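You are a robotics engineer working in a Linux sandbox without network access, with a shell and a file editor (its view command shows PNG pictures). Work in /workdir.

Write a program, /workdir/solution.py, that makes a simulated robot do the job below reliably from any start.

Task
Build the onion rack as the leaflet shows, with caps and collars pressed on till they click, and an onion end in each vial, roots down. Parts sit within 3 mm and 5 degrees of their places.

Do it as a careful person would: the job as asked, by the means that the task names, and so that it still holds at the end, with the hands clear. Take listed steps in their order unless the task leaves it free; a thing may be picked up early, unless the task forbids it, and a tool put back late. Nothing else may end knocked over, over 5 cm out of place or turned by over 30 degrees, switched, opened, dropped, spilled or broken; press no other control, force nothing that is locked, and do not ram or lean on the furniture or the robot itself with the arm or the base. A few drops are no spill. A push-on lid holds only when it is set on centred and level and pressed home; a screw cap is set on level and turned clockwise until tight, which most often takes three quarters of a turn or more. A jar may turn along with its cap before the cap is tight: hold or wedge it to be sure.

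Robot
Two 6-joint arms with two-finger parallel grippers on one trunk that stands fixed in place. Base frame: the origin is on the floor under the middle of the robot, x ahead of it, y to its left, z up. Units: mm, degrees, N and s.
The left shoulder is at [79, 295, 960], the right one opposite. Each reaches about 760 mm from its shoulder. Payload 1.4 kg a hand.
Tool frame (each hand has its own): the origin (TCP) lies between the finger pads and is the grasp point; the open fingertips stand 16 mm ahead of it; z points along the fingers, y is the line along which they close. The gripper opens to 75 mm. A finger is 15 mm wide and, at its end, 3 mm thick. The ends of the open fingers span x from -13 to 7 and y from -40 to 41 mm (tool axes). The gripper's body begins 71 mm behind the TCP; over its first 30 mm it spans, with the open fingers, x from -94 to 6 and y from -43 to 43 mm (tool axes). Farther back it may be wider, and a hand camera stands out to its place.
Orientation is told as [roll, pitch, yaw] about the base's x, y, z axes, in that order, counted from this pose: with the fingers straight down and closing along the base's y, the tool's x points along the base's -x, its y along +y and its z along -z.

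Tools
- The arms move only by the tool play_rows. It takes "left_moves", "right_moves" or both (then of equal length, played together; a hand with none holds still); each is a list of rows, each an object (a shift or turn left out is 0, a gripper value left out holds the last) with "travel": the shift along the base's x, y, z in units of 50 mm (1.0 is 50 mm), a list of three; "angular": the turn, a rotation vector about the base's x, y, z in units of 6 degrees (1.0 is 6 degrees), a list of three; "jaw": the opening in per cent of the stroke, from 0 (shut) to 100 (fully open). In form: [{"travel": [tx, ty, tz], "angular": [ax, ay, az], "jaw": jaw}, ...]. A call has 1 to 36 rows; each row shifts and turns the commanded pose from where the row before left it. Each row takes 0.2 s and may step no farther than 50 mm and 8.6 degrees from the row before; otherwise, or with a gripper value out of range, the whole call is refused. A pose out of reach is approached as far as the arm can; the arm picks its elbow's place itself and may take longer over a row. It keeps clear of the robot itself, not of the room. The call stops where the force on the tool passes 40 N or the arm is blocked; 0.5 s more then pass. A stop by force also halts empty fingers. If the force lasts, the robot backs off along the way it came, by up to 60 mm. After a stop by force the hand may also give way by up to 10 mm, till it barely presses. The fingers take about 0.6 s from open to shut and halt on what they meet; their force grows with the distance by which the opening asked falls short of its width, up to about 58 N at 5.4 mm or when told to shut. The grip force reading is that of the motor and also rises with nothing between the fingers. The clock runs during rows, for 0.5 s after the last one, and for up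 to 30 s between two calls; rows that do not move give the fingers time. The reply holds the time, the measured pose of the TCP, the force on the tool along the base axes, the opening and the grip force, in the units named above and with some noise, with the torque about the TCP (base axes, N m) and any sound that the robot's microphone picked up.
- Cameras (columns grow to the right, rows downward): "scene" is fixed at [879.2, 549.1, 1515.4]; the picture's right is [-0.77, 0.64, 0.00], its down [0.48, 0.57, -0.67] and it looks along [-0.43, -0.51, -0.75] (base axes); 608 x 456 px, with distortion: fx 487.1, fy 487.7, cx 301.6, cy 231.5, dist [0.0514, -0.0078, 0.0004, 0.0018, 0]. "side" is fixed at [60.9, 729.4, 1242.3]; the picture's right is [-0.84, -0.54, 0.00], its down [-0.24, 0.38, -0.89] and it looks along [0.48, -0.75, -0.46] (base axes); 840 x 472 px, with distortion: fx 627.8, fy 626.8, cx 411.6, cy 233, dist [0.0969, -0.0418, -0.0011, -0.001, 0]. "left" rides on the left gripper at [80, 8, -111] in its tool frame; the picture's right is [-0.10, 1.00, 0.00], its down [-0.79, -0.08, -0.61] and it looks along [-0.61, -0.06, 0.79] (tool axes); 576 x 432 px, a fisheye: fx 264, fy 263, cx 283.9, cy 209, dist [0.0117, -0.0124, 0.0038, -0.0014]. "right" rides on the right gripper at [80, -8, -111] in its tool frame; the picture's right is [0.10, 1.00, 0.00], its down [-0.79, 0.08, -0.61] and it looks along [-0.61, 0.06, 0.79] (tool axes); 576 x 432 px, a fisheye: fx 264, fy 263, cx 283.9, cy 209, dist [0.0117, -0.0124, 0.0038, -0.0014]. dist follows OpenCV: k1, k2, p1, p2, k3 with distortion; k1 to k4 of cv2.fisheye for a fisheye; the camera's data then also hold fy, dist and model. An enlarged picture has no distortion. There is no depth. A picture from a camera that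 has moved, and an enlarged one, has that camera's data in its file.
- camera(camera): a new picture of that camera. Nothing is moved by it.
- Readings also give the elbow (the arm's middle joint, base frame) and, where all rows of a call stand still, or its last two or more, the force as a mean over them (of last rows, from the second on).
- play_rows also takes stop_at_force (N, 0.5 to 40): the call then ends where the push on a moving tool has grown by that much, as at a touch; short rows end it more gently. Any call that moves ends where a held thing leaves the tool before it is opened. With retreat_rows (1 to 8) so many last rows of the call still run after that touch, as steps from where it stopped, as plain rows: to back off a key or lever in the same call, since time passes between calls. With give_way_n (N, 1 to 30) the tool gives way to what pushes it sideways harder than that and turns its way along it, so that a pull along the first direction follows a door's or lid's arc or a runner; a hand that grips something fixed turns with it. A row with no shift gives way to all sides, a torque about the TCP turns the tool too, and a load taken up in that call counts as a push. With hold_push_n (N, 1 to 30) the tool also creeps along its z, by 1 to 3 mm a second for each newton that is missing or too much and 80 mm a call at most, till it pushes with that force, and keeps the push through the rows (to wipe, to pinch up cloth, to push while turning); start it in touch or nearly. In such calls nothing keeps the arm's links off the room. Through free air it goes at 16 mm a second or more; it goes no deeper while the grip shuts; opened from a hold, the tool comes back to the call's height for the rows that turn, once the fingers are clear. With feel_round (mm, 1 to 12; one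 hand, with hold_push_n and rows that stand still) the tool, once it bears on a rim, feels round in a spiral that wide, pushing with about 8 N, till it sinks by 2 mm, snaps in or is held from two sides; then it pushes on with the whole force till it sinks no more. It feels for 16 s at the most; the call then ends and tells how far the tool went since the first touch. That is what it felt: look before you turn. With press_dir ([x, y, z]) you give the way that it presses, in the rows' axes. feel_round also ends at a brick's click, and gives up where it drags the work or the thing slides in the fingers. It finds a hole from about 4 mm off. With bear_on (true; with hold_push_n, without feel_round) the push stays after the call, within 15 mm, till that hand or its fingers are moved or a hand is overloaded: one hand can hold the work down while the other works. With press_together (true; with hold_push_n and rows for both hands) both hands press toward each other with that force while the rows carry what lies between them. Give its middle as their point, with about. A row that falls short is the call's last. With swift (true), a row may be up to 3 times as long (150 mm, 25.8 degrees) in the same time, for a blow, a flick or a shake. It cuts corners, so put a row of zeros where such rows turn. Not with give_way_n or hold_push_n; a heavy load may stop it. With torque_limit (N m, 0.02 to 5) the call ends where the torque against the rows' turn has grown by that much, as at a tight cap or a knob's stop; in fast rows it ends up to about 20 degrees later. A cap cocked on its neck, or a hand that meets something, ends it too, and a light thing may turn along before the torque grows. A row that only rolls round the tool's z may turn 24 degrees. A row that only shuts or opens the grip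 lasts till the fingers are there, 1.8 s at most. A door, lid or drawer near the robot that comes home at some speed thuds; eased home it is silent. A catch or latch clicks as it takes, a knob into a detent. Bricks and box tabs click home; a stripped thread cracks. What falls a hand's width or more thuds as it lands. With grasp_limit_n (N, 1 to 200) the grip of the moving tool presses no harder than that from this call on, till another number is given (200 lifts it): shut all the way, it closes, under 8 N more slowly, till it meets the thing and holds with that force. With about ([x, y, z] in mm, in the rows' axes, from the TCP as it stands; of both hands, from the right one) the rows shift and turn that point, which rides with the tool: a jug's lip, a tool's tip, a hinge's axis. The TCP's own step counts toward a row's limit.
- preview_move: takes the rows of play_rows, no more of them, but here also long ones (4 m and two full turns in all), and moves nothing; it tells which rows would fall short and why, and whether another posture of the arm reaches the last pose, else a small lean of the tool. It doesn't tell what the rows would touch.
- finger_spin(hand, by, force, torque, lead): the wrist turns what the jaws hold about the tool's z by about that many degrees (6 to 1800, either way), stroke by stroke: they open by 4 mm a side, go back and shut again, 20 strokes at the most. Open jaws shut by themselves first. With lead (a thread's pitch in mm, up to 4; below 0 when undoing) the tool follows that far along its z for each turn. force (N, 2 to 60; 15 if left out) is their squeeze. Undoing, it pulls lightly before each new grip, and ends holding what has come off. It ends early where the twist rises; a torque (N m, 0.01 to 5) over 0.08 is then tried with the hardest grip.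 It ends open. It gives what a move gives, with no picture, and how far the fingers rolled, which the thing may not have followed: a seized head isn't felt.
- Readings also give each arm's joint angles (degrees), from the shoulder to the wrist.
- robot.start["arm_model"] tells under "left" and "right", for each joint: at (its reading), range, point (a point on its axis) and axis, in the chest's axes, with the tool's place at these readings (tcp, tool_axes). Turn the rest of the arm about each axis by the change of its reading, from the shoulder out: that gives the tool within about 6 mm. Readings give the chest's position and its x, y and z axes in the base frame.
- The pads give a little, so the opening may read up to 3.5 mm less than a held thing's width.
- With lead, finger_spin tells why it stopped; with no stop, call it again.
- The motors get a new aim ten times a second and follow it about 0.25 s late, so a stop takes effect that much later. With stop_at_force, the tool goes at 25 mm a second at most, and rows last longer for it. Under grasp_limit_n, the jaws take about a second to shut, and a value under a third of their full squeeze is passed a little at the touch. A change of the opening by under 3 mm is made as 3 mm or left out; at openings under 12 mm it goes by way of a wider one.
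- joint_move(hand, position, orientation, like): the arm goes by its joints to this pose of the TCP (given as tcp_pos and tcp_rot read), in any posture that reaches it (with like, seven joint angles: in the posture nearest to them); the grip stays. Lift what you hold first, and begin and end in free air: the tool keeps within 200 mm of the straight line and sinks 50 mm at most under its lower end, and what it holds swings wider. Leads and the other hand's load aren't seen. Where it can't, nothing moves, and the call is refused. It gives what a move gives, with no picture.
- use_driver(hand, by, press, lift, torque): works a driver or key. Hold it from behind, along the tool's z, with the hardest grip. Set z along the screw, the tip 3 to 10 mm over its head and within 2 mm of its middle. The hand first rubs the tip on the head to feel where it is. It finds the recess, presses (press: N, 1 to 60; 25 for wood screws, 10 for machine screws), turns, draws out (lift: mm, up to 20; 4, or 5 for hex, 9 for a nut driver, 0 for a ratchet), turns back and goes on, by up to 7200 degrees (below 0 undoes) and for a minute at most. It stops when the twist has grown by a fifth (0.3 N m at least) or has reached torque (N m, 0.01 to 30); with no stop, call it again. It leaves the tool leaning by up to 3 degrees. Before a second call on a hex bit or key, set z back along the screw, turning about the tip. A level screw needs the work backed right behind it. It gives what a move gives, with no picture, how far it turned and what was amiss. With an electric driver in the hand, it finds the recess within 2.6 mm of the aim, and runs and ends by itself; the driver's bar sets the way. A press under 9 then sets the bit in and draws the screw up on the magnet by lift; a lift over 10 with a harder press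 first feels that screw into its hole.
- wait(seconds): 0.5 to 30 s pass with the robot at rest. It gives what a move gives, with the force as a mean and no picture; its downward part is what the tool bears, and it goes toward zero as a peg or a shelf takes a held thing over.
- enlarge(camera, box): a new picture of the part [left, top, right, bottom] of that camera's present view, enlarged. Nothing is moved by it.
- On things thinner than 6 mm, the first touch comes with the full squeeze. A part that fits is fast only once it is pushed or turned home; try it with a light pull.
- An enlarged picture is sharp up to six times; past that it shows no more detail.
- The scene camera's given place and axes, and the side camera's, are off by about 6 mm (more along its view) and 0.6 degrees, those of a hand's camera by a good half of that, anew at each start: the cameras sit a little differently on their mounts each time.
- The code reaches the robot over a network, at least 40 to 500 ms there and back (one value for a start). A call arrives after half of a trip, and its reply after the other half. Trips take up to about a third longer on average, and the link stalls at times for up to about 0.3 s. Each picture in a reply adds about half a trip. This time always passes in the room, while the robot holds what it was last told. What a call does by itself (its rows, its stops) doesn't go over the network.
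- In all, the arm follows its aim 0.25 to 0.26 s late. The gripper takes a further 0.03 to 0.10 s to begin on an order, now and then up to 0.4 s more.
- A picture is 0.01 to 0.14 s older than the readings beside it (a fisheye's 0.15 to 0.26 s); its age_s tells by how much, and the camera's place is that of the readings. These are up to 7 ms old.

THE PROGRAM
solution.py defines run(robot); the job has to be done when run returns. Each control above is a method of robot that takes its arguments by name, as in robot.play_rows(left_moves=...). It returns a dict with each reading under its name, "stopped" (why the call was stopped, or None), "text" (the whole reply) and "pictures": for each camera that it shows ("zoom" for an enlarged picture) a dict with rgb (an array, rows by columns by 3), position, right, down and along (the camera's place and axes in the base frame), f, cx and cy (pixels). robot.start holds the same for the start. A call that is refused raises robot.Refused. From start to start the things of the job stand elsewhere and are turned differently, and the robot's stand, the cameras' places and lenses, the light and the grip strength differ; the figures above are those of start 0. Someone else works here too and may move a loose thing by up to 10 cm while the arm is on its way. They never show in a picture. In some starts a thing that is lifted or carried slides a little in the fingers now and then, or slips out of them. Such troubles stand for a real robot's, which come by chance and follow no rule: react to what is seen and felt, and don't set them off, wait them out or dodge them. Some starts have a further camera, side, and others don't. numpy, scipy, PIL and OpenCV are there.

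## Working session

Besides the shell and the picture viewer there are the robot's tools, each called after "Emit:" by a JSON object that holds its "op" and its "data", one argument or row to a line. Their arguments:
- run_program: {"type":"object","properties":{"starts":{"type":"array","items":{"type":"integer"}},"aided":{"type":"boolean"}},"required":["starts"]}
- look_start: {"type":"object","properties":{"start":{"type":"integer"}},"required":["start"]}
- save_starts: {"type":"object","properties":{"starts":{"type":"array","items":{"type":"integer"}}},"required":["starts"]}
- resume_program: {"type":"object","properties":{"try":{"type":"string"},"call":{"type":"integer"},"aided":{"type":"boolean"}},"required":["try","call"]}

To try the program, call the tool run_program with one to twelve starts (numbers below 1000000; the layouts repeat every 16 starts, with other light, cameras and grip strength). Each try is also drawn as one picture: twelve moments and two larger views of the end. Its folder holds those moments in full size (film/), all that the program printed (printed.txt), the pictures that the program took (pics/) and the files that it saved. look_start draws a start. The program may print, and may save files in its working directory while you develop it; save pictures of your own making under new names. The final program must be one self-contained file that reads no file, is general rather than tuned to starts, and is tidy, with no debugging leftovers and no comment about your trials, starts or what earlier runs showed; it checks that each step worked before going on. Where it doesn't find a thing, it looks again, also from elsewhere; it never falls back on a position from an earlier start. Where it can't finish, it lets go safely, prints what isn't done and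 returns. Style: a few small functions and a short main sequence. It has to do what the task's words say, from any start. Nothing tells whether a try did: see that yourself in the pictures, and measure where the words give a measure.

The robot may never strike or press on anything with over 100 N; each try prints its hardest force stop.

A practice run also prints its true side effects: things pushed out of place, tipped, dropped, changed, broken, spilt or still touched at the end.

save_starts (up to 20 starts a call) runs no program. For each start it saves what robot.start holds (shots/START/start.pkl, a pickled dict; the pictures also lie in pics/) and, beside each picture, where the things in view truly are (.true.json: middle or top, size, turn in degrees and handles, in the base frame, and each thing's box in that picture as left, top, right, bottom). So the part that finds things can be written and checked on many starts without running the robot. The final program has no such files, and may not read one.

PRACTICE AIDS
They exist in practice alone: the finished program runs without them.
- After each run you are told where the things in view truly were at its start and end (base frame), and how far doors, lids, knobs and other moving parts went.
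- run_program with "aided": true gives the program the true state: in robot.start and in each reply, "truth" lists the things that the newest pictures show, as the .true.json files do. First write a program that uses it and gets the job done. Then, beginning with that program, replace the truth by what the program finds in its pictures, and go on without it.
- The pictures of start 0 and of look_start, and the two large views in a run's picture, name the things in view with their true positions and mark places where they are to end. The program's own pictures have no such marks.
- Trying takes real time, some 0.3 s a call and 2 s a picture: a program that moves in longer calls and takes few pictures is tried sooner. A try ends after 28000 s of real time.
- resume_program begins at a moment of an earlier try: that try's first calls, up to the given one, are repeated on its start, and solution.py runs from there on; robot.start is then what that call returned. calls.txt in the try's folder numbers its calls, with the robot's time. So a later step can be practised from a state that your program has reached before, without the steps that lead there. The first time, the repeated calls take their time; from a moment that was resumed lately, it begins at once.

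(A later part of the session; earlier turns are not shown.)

View /workdir/pics/scenes0.png

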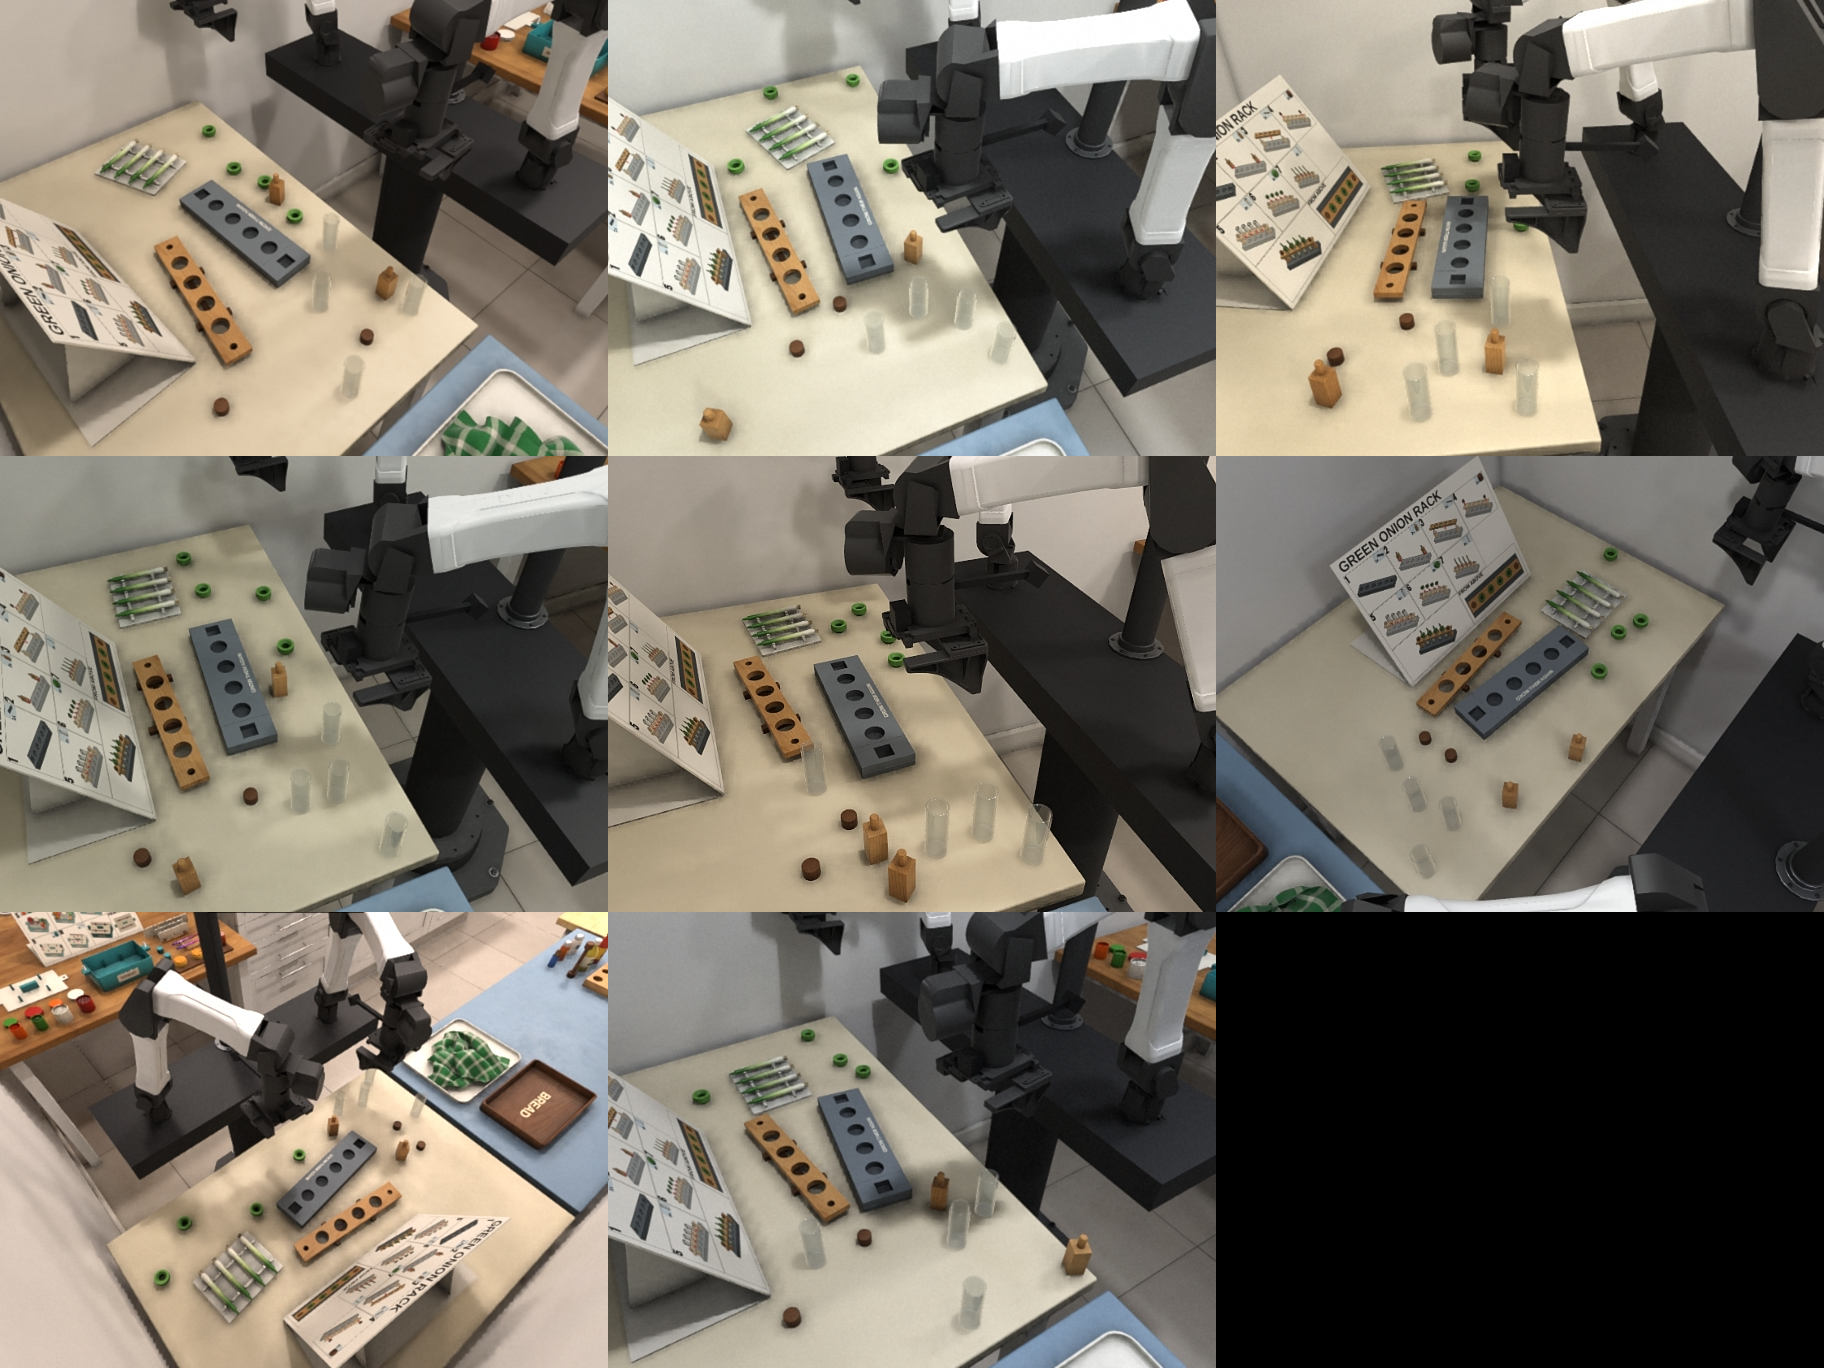

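View /workdir/pics/scenes1.png

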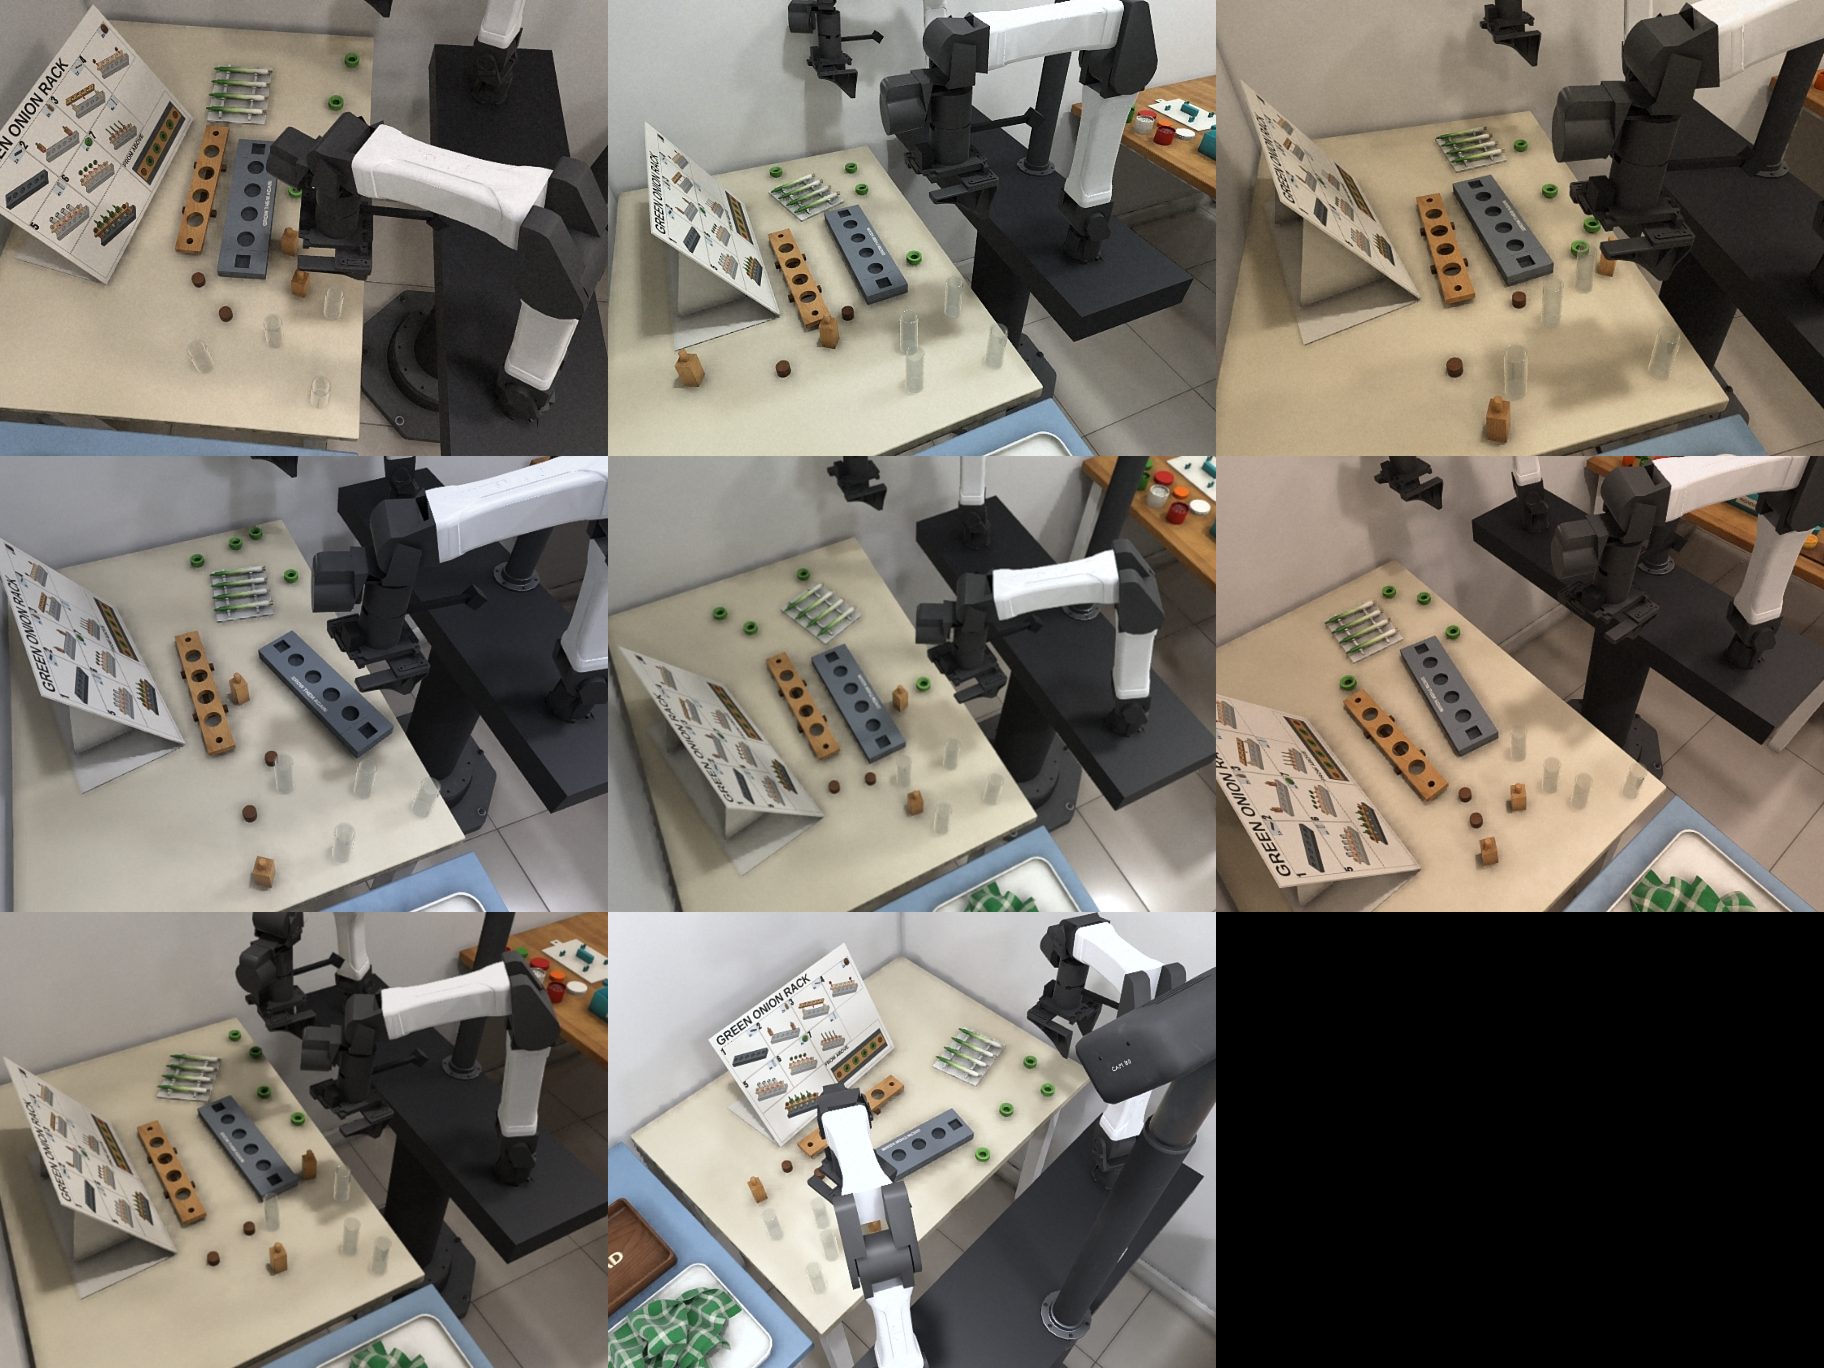

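```bash
cd /workdir; cat > lib_truth.py <<'E'
import json,glob,pickle
def truth(i):
    seen=[]
    for f in sorted(glob.glob(f'shots/{i}/pics/*.true.json')):
        for t in json.load(open(f))['things']:
            if not any(t['name']==s['name'] and t['centre']==s['centre'] for s in seen): seen.append(t)
    return sorted(seen,key=lambda t:(t['name'],t['centre'][1]))
E
python3 -c "
from lib_truth import *
for i in range(16):
    s=pickle.load(open(f'shots/{i}/start.pkl','rb'))
    print('---',i,list(s['pictures']),s['left_tcp_pos'],s['right_tcp_pos'],s['chest position'], s['pictures']['scene']['position'], s['pictures']['left']['f'], s['pictures']['left']['rgb'].shape)
    T=truth(i)
    for n in sorted({t['name'] for t in T}):
        print('  ',n,[ (*map(int,t['centre']),int(t['yaw'])) for t in T if t['name']==n], {tuple(t['size']) for t in T if t['name']==n})
"
```

```text
--- 0 ['scene', 'right', 'left', 'side'] [326.7, 220.1, 999.2] [287.3, -427.8, 962.5] [0.3, 0.1, 960.0] [ 879.2  549.1 1515.4] 264.0 (432, 576, 3)
   green onion end [(616, -420, 759, -66), (599, -383, 759, -66), (583, -347, 759, -66), (566, -311, 759, -66)] {(12.0, 12.0, 135.0)}
   growing vial [(415, 102, 784, -112), (523, 196, 784, 36), (402, 308, 784, -152), (594, 347, 784, -93)] {(32.0, 32.0, 88.0)}
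   post cap [(772, 238, 749, -21), (508, 300, 749, -124)] {(24.0, 24.0, 18.0)}
   slate base [(530, -42, 754, -85)] {(310.0, 90.0, 28.0)}
   square post [(413, -72, 780, -63), (412, 254, 780, -178)] {(26.0, 26.0, 80.0)}
   vial collar [(429, -215, 749, -176), (419, -3, 749, -123)] {(34.0, 34.0, 19.0)}
   vial rail [(686, 40, 758, -96)] {(304.0, 50.0, 12.0)}
--- 1 ['scene', 'right', 'left', 'side'] [288.3, 167.4, 1003.3] [278.8, -442.0, 1022.8] [-0.0, -0.1, 959.9] [ 577.9  610.5 1574.1] 264.0 (432, 576, 3)
   green onion end [(492, -427, 759, -70), (478, -390, 759, -70), (465, -352, 759, -70), (451, -315, 759, -70)] {(12.0, 12.0, 135.0)}
   growing vial [(375, 158, 784, -76), (466, 192, 784, -117), (310, 207, 784, -112), (282, 286, 784, 29)] {(32.0, 32.0, 88.0)}
   post cap [(500, 96, 749, 82), (592, 151, 749, -53)] {(24.0, 24.0, 18.0)}
   slate base [(424, -93, 754, -92)] {(310.0, 90.0, 28.0)}
   square post [(339, 47, 780, 41), (731, 236, 780, -31)] {(26.0, 26.0, 80.0)}
   vial collar [(476, -536, 749, 23), (603, -314, 749, -73)] {(34.0, 34.0, 19.0)}
   vial rail [(573, -65, 758, -83)] {(304.0, 50.0, 12.0)}
--- 2 ['scene', 'right', 'left', 'side'] [305.8, 131.6, 965.3] [349.7, -182.4, 965.1] [0.1, -0.1, 959.9] [ 439.4  730.8 1385.8] 264.0 (432, 576, 3)
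   green onion end [(584, -479, 759, -75), (574, -441, 759, -75), (564, -402, 759, -75), (553, -363, 759, -75)] {(12.0, 12.0, 135.0)}
   growing vial [(399, 74, 784, -79), (486, 166, 784, -72), (525, 241, 784, -104), (377, 249, 784, 163)] {(32.0, 32.0, 88.0)}
   post cap [(556, 64, 749, -47), (660, 130, 749, 124)] {(24.0, 24.0, 18.0)}
   slate base [(457, -144, 754, 85)] {(310.0, 90.0, 28.0)}
   square post [(415, 171, 780, -16), (657, 204, 780, 155)] {(26.0, 26.0, 80.0)}
   vial collar [(307, -380, 749, 105), (335, -198, 749, -135)] {(34.0, 34.0, 19.0)}
   vial rail [(574, -146, 758, -96)] {(304.0, 50.0, 12.0)}
--- 3 ['scene', 'right', 'left', 'side'] [301.4, 145.1, 964.3] [268.9, -451.9, 962.0] [0.0, 0.1, 960.0] [ 614.8  568.3 1556.9] 264.0 (432, 576, 3)
   green onion end [(585, -504, 759, -91), (586, -464, 759, -91), (587, -424, 759, -91), (588, -384, 759, -91)] {(12.0, 12.0, 135.0)}
   growing vial [(355, 56, 784, -64), (452, 159, 784, 176), (390, 163, 784, 159), (351, 276, 784, -133)] {(32.0, 32.0, 88.0)}
   post cap [(523, 117, 749, 87), (707, 156, 749, 95)] {(24.0, 24.0, 18.0)}
   slate base [(483, -128, 754, -92)] {(310.0, 90.0, 28.0)}
   square post [(401, -80, 780, 170), (650, 217, 780, 99)] {(26.0, 26.0, 80.0)}
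   vial collar [(474, -534, 749, -103), (461, -407, 749, -41)] {(34.0, 34.0, 19.0)}
   vial rail [(611, -86, 758, 94)] {(304.0, 50.0, 12.0)}
--- 4 ['scene', 'right', 'left', 'side'] [320.2, 91.1, 966.2] [255.0, -470.8, 985.4] [0.0, 0.2, 959.8] [ 602.4  655.1 1387.1] 264.0 (432, 576, 3)
   green onion end [(514, -525, 759, -82), (509, -485, 759, -82), (503, -446, 759, -82), (498, -406, 759, -82)] {(12.0, 12.0, 135.0)}
   growing vial [(531, 29, 784, -163), (327, 195, 784, -31), (400, 200, 784, -60), (281, 253, 784, -83)] {(32.0, 32.0, 88.0)}
   post cap [(501, 113, 749, 58), (569, 177, 749, -16)] {(24.0, 24.0, 18.0)}
   slate base [(420, -120, 754, -88)] {(310.0, 90.0, 28.0)}
   square post [(480, 180, 780, -178), (465, 245, 780, 133)] {(26.0, 26.0, 80.0)}
   vial collar [(293, -347, 749, 12), (305, -256, 749, 63)] {(34.0, 34.0, 19.0)}
   vial rail [(567, -195, 758, -80)] {(304.0, 50.0, 12.0)}
--- 5 ['scene', 'right', 'left', 'side'] [240.1, 489.8, 1000.8] [280.7, -434.0, 960.5] [-0.0, -0.0, 959.8] [ 120.7  484.3 1742.4] 264.0 (432, 576, 3)
   green onion end [(588, -379, 759, -90), (588, -339, 759, -90), (588, -299, 759, -90), (588, -259, 759, -90)] {(12.0, 12.0, 135.0)}
   growing vial [(624, 252, 784, 49), (457, 268, 784, -100), (530, 283, 784, -86), (433, 358, 784, -54)] {(32.0, 32.0, 88.0)}
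   post cap [(550, 173, 749, -147), (616, 178, 749, -44)] {(24.0, 24.0, 18.0)}
   slate base [(553, -55, 754, -96)] {(310.0, 90.0, 28.0)}
   square post [(365, 12, 780, -158), (401, 169, 780, -149)] {(26.0, 26.0, 80.0)}
   vial collar [(629, -486, 749, -112), (443, -176, 749, -137)] {(34.0, 34.0, 19.0)}
   vial rail [(669, -17, 758, -86)] {(304.0, 50.0, 12.0)}
--- 6 ['scene', 'right', 'left', 'side'] [344.3, 190.2, 964.3] [309.9, -122.3, 964.6] [-0.1, -0.1, 960.0] [ 810.  -445.1 1710.8] 264.0 (432, 576, 3)
   green onion end [(511, -433, 759, -84), (506, -394, 759, -84), (502, -354, 759, -84), (497, -314, 759, -84)] {(12.0, 12.0, 135.0)}
   growing vial [(303, 133, 784, -45), (325, 212, 784, -78), (278, 288, 784, -142), (456, 304, 784, -88)] {(32.0, 32.0, 88.0)}
   post cap [(544, 226, 749, -143), (453, 228, 749, -61)] {(24.0, 24.0, 18.0)}
   slate base [(451, -42, 754, -83)] {(310.0, 90.0, 28.0)}
   square post [(345, 71, 780, -121), (529, 159, 780, 46)] {(26.0, 26.0, 80.0)}
   vial collar [(402, -246, 749, 5), (348, -58, 749, 44)] {(34.0, 34.0, 19.0)}
   vial rail [(577, -88, 758, -96)] {(304.0, 50.0, 12.0)}
--- 7 ['scene', 'right', 'left', 'side'] [310.9, 243.2, 963.6] [299.1, -403.1, 961.6] [-0.1, 0.0, 960.0] [ 753.7  686.2 1432.5] 264.0 (432, 576, 3)
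   green onion end [(538, -328, 759, -90), (538, -288, 759, -90), (538, -248, 759, -90), (538, -208, 759, -90)] {(12.0, 12.0, 135.0)}
   growing vial [(636, 208, 784, 46), (350, 266, 784, -59), (427, 294, 784, -64), (489, 414, 784, -113)] {(32.0, 32.0, 88.0)}
   post cap [(554, 214, 749, 92), (705, 283, 749, 160)] {(24.0, 24.0, 18.0)}
   slate base [(459, 18, 754, -100)] {(310.0, 90.0, 28.0)}
   square post [(408, 215, 780, -46), (303, 427, 780, 153)] {(26.0, 26.0, 80.0)}
   vial collar [(387, -403, 749, -17), (366, -263, 749, -101)] {(34.0, 34.0, 19.0)}
   vial rail [(589, 2, 758, -83)] {(304.0, 50.0, 12.0)}
--- 8 ['scene', 'right', 'left', 'side'] [304.5, 132.4, 964.8] [276.3, -444.2, 961.8] [0.1, -0.0, 960.0] [ 360.1  523.8 1707. ] 264.0 (432, 576, 3)
   green onion end [(582, -422, 759, -90), (581, -382, 759, -90), (581, -342, 759, -90), (580, -302, 759, -90)] {(12.0, 12.0, 135.0)}
   growing vial [(339, 146, 784, -111), (438, 207, 784, 148), (555, 261, 784, 97), (351, 302, 784, 76)] {(32.0, 32.0, 88.0)}
   post cap [(592, 107, 749, 100), (531, 169, 749, -61)] {(24.0, 24.0, 18.0)}
   slate base [(515, -61, 754, -89)] {(310.0, 90.0, 28.0)}
   square post [(428, 24, 780, -13), (401, 107, 780, -15)] {(26.0, 26.0, 80.0)}
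   vial collar [(423, -204, 749, 104), (428, -108, 749, 73)] {(34.0, 34.0, 19.0)}
   vial rail [(617, -98, 758, -91)] {(304.0, 50.0, 12.0)}
--- 9 ['scene', 'right', 'left', 'side'] [291.5, 268.1, 1028.5] [296.7, -405.7, 962.5] [-0.0, -0.0, 960.0] [ 631.1  806.7 1450.2] 264.0 (432, 576, 3)
   green onion end [(497, -319, 759, -72), (485, -281, 759, -72), (472, -243, 759, -72), (459, -205, 759, -72)] {(12.0, 12.0, 135.0)}
   growing vial [(301, 250, 784, 63), (415, 297, 784, -151), (436, 373, 784, -23), (287, 384, 784, -91)] {(32.0, 32.0, 88.0)}
   post cap [(496, 178, 749, -68), (638, 257, 749, -152)] {(24.0, 24.0, 18.0)}
   slate base [(410, 12, 754, -89)] {(310.0, 90.0, 28.0)}
   square post [(782, 214, 780, 64), (545, 229, 780, -36)] {(26.0, 26.0, 80.0)}
   vial collar [(528, -407, 749, 177), (312, 81, 749, -81)] {(34.0, 34.0, 19.0)}
   vial rail [(565, 34, 758, -87)] {(304.0, 50.0, 12.0)}
--- 10 ['scene', 'right', 'left', 'side'] [342.4, 258.4, 963.3] [289.7, -423.2, 962.4] [-0.0, -0.1, 960.1] [ 626.   663.7 1387.8] 264.0 (432, 576, 3)
   green onion end [(448, -472, 759, -83), (443, -432, 759, -83), (438, -392, 759, -83), (433, -353, 759, -83)] {(12.0, 12.0, 135.0)}
   growing vial [(348, 99, 784, -55), (429, 157, 784, -22), (520, 263, 784, 27), (306, 292, 784, -32)] {(32.0, 32.0, 88.0)}
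   post cap [(468, 104, 749, -8), (597, 206, 749, 153)] {(24.0, 24.0, 18.0)}
   slate base [(451, -95, 754, -83)] {(310.0, 90.0, 28.0)}
   square post [(292, 75, 780, 53), (559, 318, 780, -117)] {(26.0, 26.0, 80.0)}
   vial collar [(319, -383, 749, -90), (272, -44, 749, -106)] {(34.0, 34.0, 19.0)}
   vial rail [(567, -70, 758, -88)] {(304.0, 50.0, 12.0)}
--- 11 ['scene', 'right', 'left', 'side'] [337.9, 203.4, 965.3] [294.9, -414.0, 963.1] [-0.1, -0.0, 959.9] [ 630.1  602.3 1549.6] 264.0 (432, 576, 3)
   green onion end [(457, -341, 759, -100), (464, -302, 759, -100), (470, -263, 759, -100), (477, -223, 759, -100)] {(12.0, 12.0, 135.0)}
   growing vial [(531, 220, 784, -88), (406, 276, 784, -113), (328, 341, 784, 146), (484, 363, 784, -64)] {(32.0, 32.0, 88.0)}
   post cap [(537, 164, 749, 100), (604, 251, 749, -119)] {(24.0, 24.0, 18.0)}
   slate base [(396, 55, 754, 108)] {(310.0, 90.0, 28.0)}
   square post [(552, 11, 780, 16), (610, 357, 780, 147)] {(26.0, 26.0, 80.0)}
   vial collar [(431, -456, 749, 166), (340, -289, 749, -154)] {(34.0, 34.0, 19.0)}
   vial rail [(617, -30, 758, -90)] {(304.0, 50.0, 12.0)}
--- 12 ['scene', 'right', 'left', 'side'] [306.4, 133.6, 964.6] [269.8, -454.3, 961.9] [0.2, 0.0, 960.0] [ 739.1  688.2 1917.5] 264.0 (432, 576, 3)
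   green onion end [(498, -407, 759, -69), (484, -370, 759, -69), (469, -332, 759, -69), (454, -295, 759, -69)] {(12.0, 12.0, 135.0)}
   growing vial [(495, 167, 784, 152), (387, 176, 784, -87), (350, 284, 784, -72), (472, 294, 784, -67)] {(32.0, 32.0, 88.0)}
   post cap [(634, 118, 749, -161), (558, 135, 749, 157)] {(24.0, 24.0, 18.0)}
   slate base [(506, -56, 754, -88)] {(310.0, 90.0, 28.0)}
   square post [(418, -6, 780, 107), (502, 235, 780, -7)] {(26.0, 26.0, 80.0)}
   vial collar [(654, -374, 749, 135), (346, -30, 749, -88)] {(34.0, 34.0, 19.0)}
   vial rail [(622, -103, 758, -87)] {(304.0, 50.0, 12.0)}
--- 13 ['scene', 'right', 'left', 'side'] [297.5, 153.7, 1015.4] [269.9, -449.9, 963.8] [0.0, 0.0, 960.1] [ 825.6  477.7 1612.8] 264.0 (432, 576, 3)
   green onion end [(540, -454, 759, -96), (544, -414, 759, -96), (548, -374, 759, -96), (552, -335, 759, -96)] {(12.0, 12.0, 135.0)}
   growing vial [(497, 116, 784, -60), (500, 208, 784, 67), (481, 268, 784, -176), (395, 320, 784, -87)] {(32.0, 32.0, 88.0)}
   post cap [(634, 115, 749, 92), (650, 168, 749, -51)] {(24.0, 24.0, 18.0)}
   slate base [(514, -100, 754, 78)] {(310.0, 90.0, 28.0)}
   square post [(570, 195, 780, -35), (674, 234, 780, 151)] {(26.0, 26.0, 80.0)}
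   vial collar [(426, -460, 749, -14), (392, -235, 749, 102)] {(34.0, 34.0, 19.0)}
   vial rail [(671, -71, 758, -90)] {(304.0, 50.0, 12.0)}
--- 14 ['scene', 'right', 'left', 'side'] [299.2, 139.7, 965.2] [305.0, -132.4, 1009.4] [0.1, 0.1, 959.9] [ 771.7  806.6 1779.7] 264.0 (432, 576, 3)
   green onion end [(457, -436, 759, -124), (479, -403, 759, -124), (502, -370, 759, -124), (524, -336, 759, -124)] {(12.0, 12.0, 135.0)}
   growing vial [(497, 124, 784, -168), (335, 125, 784, -64), (385, 247, 784, -82), (356, 309, 784, 100)] {(32.0, 32.0, 88.0)}
   post cap [(544, 115, 749, 90), (635, 148, 749, 133)] {(24.0, 24.0, 18.0)}
   slate base [(462, -95, 754, 95)] {(310.0, 90.0, 28.0)}
   square post [(368, 40, 780, 171), (527, 219, 780, -2)] {(26.0, 26.0, 80.0)}
   vial collar [(325, -486, 749, 158), (349, -241, 749, 19)] {(34.0, 34.0, 19.0)}
   vial rail [(638, -103, 758, -89)] {(304.0, 50.0, 12.0)}
--- 15 ['scene', 'right', 'left', 'side'] [312.2, 120.8, 966.0] [270.1, -451.8, 992.6] [0.2, -0.1, 960.0] [-108.3  461.9 1928.4] 264.0 (432, 576, 3)
   green onion end [(565, -509, 759, -79), (556, -470, 759, -79), (548, -430, 759, -79), (540, -391, 759, -79)] {(12.0, 12.0, 135.0)}
   growing vial [(464, 146, 784, -70), (394, 183, 784, -104), (517, 233, 784, -60), (360, 248, 784, 162)] {(32.0, 32.0, 88.0)}
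   post cap [(560, 70, 749, 113), (630, 108, 749, 34)] {(24.0, 24.0, 18.0)}
   slate base [(449, -111, 754, 77)] {(310.0, 90.0, 28.0)}
   square post [(351, 92, 780, 55), (615, 199, 780, 76)] {(26.0, 26.0, 80.0)}
   vial collar [(419, -535, 749, 55), (364, -369, 749, -68)] {(34.0, 34.0, 19.0)}
   vial rail [(625, -96, 758, -92)] {(304.0, 50.0, 12.0)}
```

```bash
cd /workdir; cat > solution.py <<'E'
import numpy as np, pickle
from PIL import Image
def run(robot):
    def z(cam, box):
        r = robot.enlarge(camera=cam, box=box)
        print(r['text'][:300], {k:(v if k!='rgb' else v.shape) for k,v in r['pictures']['zoom'].items()})
    z('side',[130,30,400,240])
    z('side',[140,70,280,160])
    z('side',[230,50,370,140])
    z('side',[180,140,320,230])
    z('side',[270,120,410,210])
    z('side',[330,190,540,330])
    z('side',[220,190,400,300])
    z('side',[440,140,600,220])
    z('side',[260,310,420,430])
    z('scene',[80,120,200,210])
    z('scene',[200,140,320,230])
    z('scene',[140,230,320,370])
    z('scene',[170,170,330,290])
    z('right',[240,140,400,300])
    z('left',[240,110,400,290])
    print([a for a in dir(robot) if not a.startswith('_')])
E
```

```text
(no output)
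```

Emit:
{"op": "run_program", "data": {
  "starts": [0],
  "aided": true
}}

```text
start 0: the program ran to its end; ended at 3 s after 15 calls; force stops 0; side effects: none; picture: runs/002_start0/film.png
truly, at the start (base frame, mm): slate base middle [530.0, -42.0, 754.0], turned -85.0 degrees; square post middle [412.0, 254.0, 780.0], turned -178.0 degrees; square post middle [413.0, -72.0, 780.0], turned -63.0 degrees; vial rail middle [686.0, 40.0, 758.0], turned -96.0 degrees; growing vial middle [402.0, 308.0, 784.0], turned -152.0 degrees; green onion end middle [566.0, -311.0, 759.0], turned -66.0 degrees; growing vial middle [415.0, 102.0, 784.0], turned -112.0 degrees; green onion end middle [583.0, -347.0, 759.0], turned -66.0 degrees; growing vial middle [594.0, 347.0, 784.0], turned -93.0 degrees; green onion end middle [599.0, -383.0, 759.0], turned -66.0 degrees; growing vial middle [523.0, 196.0, 784.0], turned 36.0 degrees; green onion end middle [616.0, -420.0, 759.0], turned -66.0 degrees; post cap middle [508.0, 300.0, 749.0], turned -124.0 degrees; post cap middle [772.0, 238.0, 749.0], turned -21.0 degrees; vial collar middle [419.0, -3.0, 749.0], turned -123.0 degrees; vial collar middle [429.0, -215.0, 749.0], turned -176.0 degrees
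truly, at the end (base frame, mm): slate base middle [530.0, -42.0, 754.0], turned -85.0 degrees; square post middle [412.0, 254.0, 780.0], turned -178.0 degrees; square post middle [413.0, -72.0, 780.0], turned -63.0 degrees; vial rail middle [686.0, 40.0, 758.0], turned -96.0 degrees; growing vial middle [402.0, 308.0, 784.0], turned -152.0 degrees; green onion end middle [566.0, -311.0, 759.0], turned -66.0 degrees; growing vial middle [415.0, 102.0, 784.0], turned -112.0 degrees; green onion end middle [583.0, -347.0, 759.0], turned -66.0 degrees; growing vial middle [594.0, 347.0, 784.0], turned -93.0 degrees; green onion end middle [599.0, -383.0, 759.0], turned -66.0 degrees; growing vial middle [523.0, 196.0, 784.0], turned 36.0 degrees; green onion end middle [616.0, -420.0, 759.0], turned -66.0 degrees; post cap middle [508.0, 300.0, 749.0], turned -124.0 degrees; post cap middle [772.0, 238.0, 749.0], turned -21.0 degrees; vial collar middle [419.0, -3.0, 749.0], turned -123.0 degrees; vial collar middle [429.0, -215.0, 749.0], turned -176.0 degrees
': 853.9, 'cy': 185.4, 'age_s': 0.099, 'rgb': (475, 840, 3)}
5.29 times; it has an f, cx and cy of its own {'position': array([  60.9,  729.4, 1242.3]), 'right': array([-0.8435, -0.5372,  0.    ]), 'down': array([-0.245 ,  0.3848, -0.8899]), 'along': array([ 0.478 , -0.7506, -0.4562]), 'f': 3324.2, 'cx': -150.1, 'cy': 517.0, 'age_s': 0.118, 'rgb': (475, 840, 3)}
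3.99 times; it has an f, cx and cy of its own {'position': array([  60.9,  729.4, 1242.3]), 'right': array([-0.8435, -0.5372,  0.    ]), 'down': array([-0.245 ,  0.3848, -0.8899]), 'along': array([ 0.478 , -0.7506, -0.4562]), 'f': 2502.0, 'cx': 703.1, 'cy': -305.6, 'age_s': 0.127, 'rgb': (475, 840, 3)}
5.07 times; it has an f, cx and cy of its own {'position': array([ 879.2,  549.1, 1515.4]), 'right': array([-0.7683,  0.6401,  0.    ]), 'down': array([ 0.4771,  0.5726, -0.6667]), 'along': array([-0.4268, -0.5122, -0.7454]), 'f': 2470.7, 'cx': 1118.5, 'cy': 562.7, 'age_s': 0.129, 'rgb': (454, 608, 3)}
5.07 times; it has an f, cx and cy of its own {'position': array([ 879.2,  549.1, 1515.4]), 'right': array([-0.7683,  0.6401,  0.    ]), 'down': array([ 0.4771,  0.5726, -0.6667]), 'along': array([-0.4268, -0.5122, -0.7454]), 'f': 2468.5, 'cx': 514.5, 'cy': 462.1, 'age_s': 0.128, 'rgb': (454, 608, 3)}
3.26 times; it has an f, cx and cy of its own {'position': array([ 879.2,  549.1, 1515.4]), 'right': array([-0.7683,  0.6401,  0.    ]), 'down': array([ 0.4771,  0.5726, -0.6667]), 'along': array([-0.4268, -0.5122, -0.7454]), 'f': 1590.2, 'cx': 536.6, 'cy': 4.9, 'age_s': 0.104, 'rgb': (454, 608, 3)}
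3.80 times; it has an f, cx and cy of its own {'position': array([ 879.2,  549.1, 1515.4]), 'right': array([-0.7683,  0.6401,  0.    ]), 'down': array([ 0.4771,  0.5726, -0.6667]), 'along': array([-0.4268, -0.5122, -0.7454]), 'f': 1849.3, 'cx': 499.3, 'cy': 232.8, 'age_s': 0.103, 'rgb': (454, 608, 3)}
3.24 times; it has an f, cx and cy of its own {'position': array([ 207.8, -434. , 1073.4]), 'right': array([-0.0931,  0.9957, -0.0043]), 'down': array([0.7919, 0.0766, 0.6058]), 'along': array([ 0.6035,  0.053 , -0.7956]), 'f': 855.4, 'cx': 152.5, 'cy': 245.6, 'age_s': 0.187, 'rgb': (576, 576, 3)}
2.86 times; it has an f, cx and cy of its own {'position': array([ 246.5,  230. , 1109.4]), 'right': array([ 0.0975,  0.9952, -0.0126]), 'down': array([ 0.7875, -0.0694,  0.6124]), 'along': array([ 0.6086, -0.0695, -0.7904]), 'f': 754.1, 'cx': 167.7, 'cy': 319.1, 'age_s': 0.2, 'rgb': (576, 576, 3)}
['Refused', 'start']
```

```bash
cd /workdir; ls runs/*; ls runs/002_start0/pics | head -60; cat runs/002_start0/calls.txt; head -c 1500 runs/002_start0/printed.txt
```

```text
calls.txt
film
film.png
pics
printed.txt
solution.py
000_left.json
000_left.png
000_right.json
000_right.png
000_scene.json
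000_scene.png
000_side.json
000_side.png
001_zoom.json
001_zoom.png
002_zoom.json
002_zoom.png
003_zoom.json
003_zoom.png
004_zoom.json
004_zoom.png
005_zoom.json
005_zoom.png
006_zoom.json
006_zoom.png
007_zoom.json
007_zoom.png
008_zoom.json
008_zoom.png
009_zoom.json
009_zoom.png
010_zoom.json
010_zoom.png
011_zoom.json
011_zoom.png
012_zoom.json
012_zoom.png
013_zoom.json
013_zoom.png
014_zoom.json
014_zoom.png
015_zoom.json
015_zoom.png
1 0.1 s enlarge
2 0.3 s enlarge
3 0.5 s enlarge
4 0.8 s enlarge
5 1.0 s enlarge
6 1.2 s enlarge
7 1.4 s enlarge
8 1.6 s enlarge
9 1.8 s enlarge
10 2.0 s enlarge
11 2.2 s enlarge
12 2.5 s enlarge
13 2.6 s enlarge
14 2.9 s enlarge
15 3.1 s enlarge
2.28 times; it has an f, cx and cy of its own {'position': array([  60.9,  729.4, 1242.3]), 'right': array([-0.8435, -0.5372,  0.    ]), 'down': array([-0.245 ,  0.3848, -0.8899]), 'along': array([ 0.478 , -0.7506, -0.4562]), 'f': 1431.0, 'cx': 748.0, 'cy': 458.5, 'age_s': 0.122, 'rgb': (475, 840, 3)}
5.29 times; it has an f, cx and cy of its own {'position': array([  60.9,  729.4, 1242.3]), 'right': array([-0.8435, -0.5372,  0.    ]), 'down': array([-0.245 ,  0.3848, -0.8899]), 'along': array([ 0.478 , -0.7506, -0.4562]), 'f': 3321.8, 'cx': 1469.3, 'cy': 853.8, 'age_s': 0.108, 'rgb': (475, 840, 3)}
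5.30 times; it has an f, cx and cy of its own {'position': array([  60.9,  729.4, 1242.3]), 'right': array([-0.8435, -0.5372,  0.    ]), 'down': array([-0.245 ,  0.3848, -0.8899]), 'along': array([ 0.478 , -0.7506, -0.4562]), 'f': 3327.8, 'cx': 1005.3, 'cy': 962.5, 'age_s': 0.108, 'rgb': (475, 840, 3)}
5.29 times; it has an f, cx and cy of its own {'position': array([  60.9,  729.4, 1242.3]), 'right': array([-0.8435, -0.5372,  0.    ]), 'down': array([-0.245 ,  0.3848, -0.8899]), 'along': array([ 0.478 , -0.7506, -0.4562]), 'f': 3318.9, 'cx': 1265.0, 'cy': 489.7, 'age_s': 0.127, 'rgb': (475, 840, 3)}
5.28 times; it has an f, cx and cy of its own {'position': array([  60.9,  729.4, 1242.3]), 'right': array([-0.8435, -0.5372,  0.    ]), 'down': array([-0.245 ,  0.3848, -0.8899]), 'along': array([ 0.478 , -0.7506, -0.4562]), 'f': 3313.0, 'cx': 795.7, 'cy': 595.1, 'age_s': 0.113, 'rgb
```

```bash
cd /workdir; cat > mont.py <<'E'
import sys
from PIL import Image, ImageDraw
def mont(files,out,cols=2,scale=1.0,label=True):
    ims=[Image.open(f).convert('RGB') if isinstance(f,str) else Image.fromarray(f) for f in files]
    ims=[i.resize((int(i.width*scale),int(i.height*scale)),Image.LANCZOS) if scale!=1 else i for i in ims]
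    w=max(i.width for i in ims);h=max(i.height for i in ims)
    rows=(len(ims)+cols-1)//cols
    W=Image.new('RGB',(w*cols,h*rows))
    for j,i in enumerate(ims):
        W.paste(i,((j%cols)*w,(j//cols)*h))
        if label and isinstance(files[j],str): ImageDraw.Draw(W).text(((j%cols)*w+3,(j//cols)*h+3),files[j].split('/')[-1],fill=(255,0,255))
    W.save(out)
if __name__=='__main__':
    mont(sys.argv[4:],sys.argv[1],int(sys.argv[2]),float(sys.argv[3]))
E
python3 mont.py pics/a.png 2 1 runs/002_start0/pics/00[2-5]_zoom.png;  python3 mont.py pics/b.png 2 1 runs/002_start0/pics/00[6-9]_zoom.png; python3 mont.py pics/c.png 3 1 runs/002_start0/pics/01[0-5]_zoom.png
```

```text
(no output)
```

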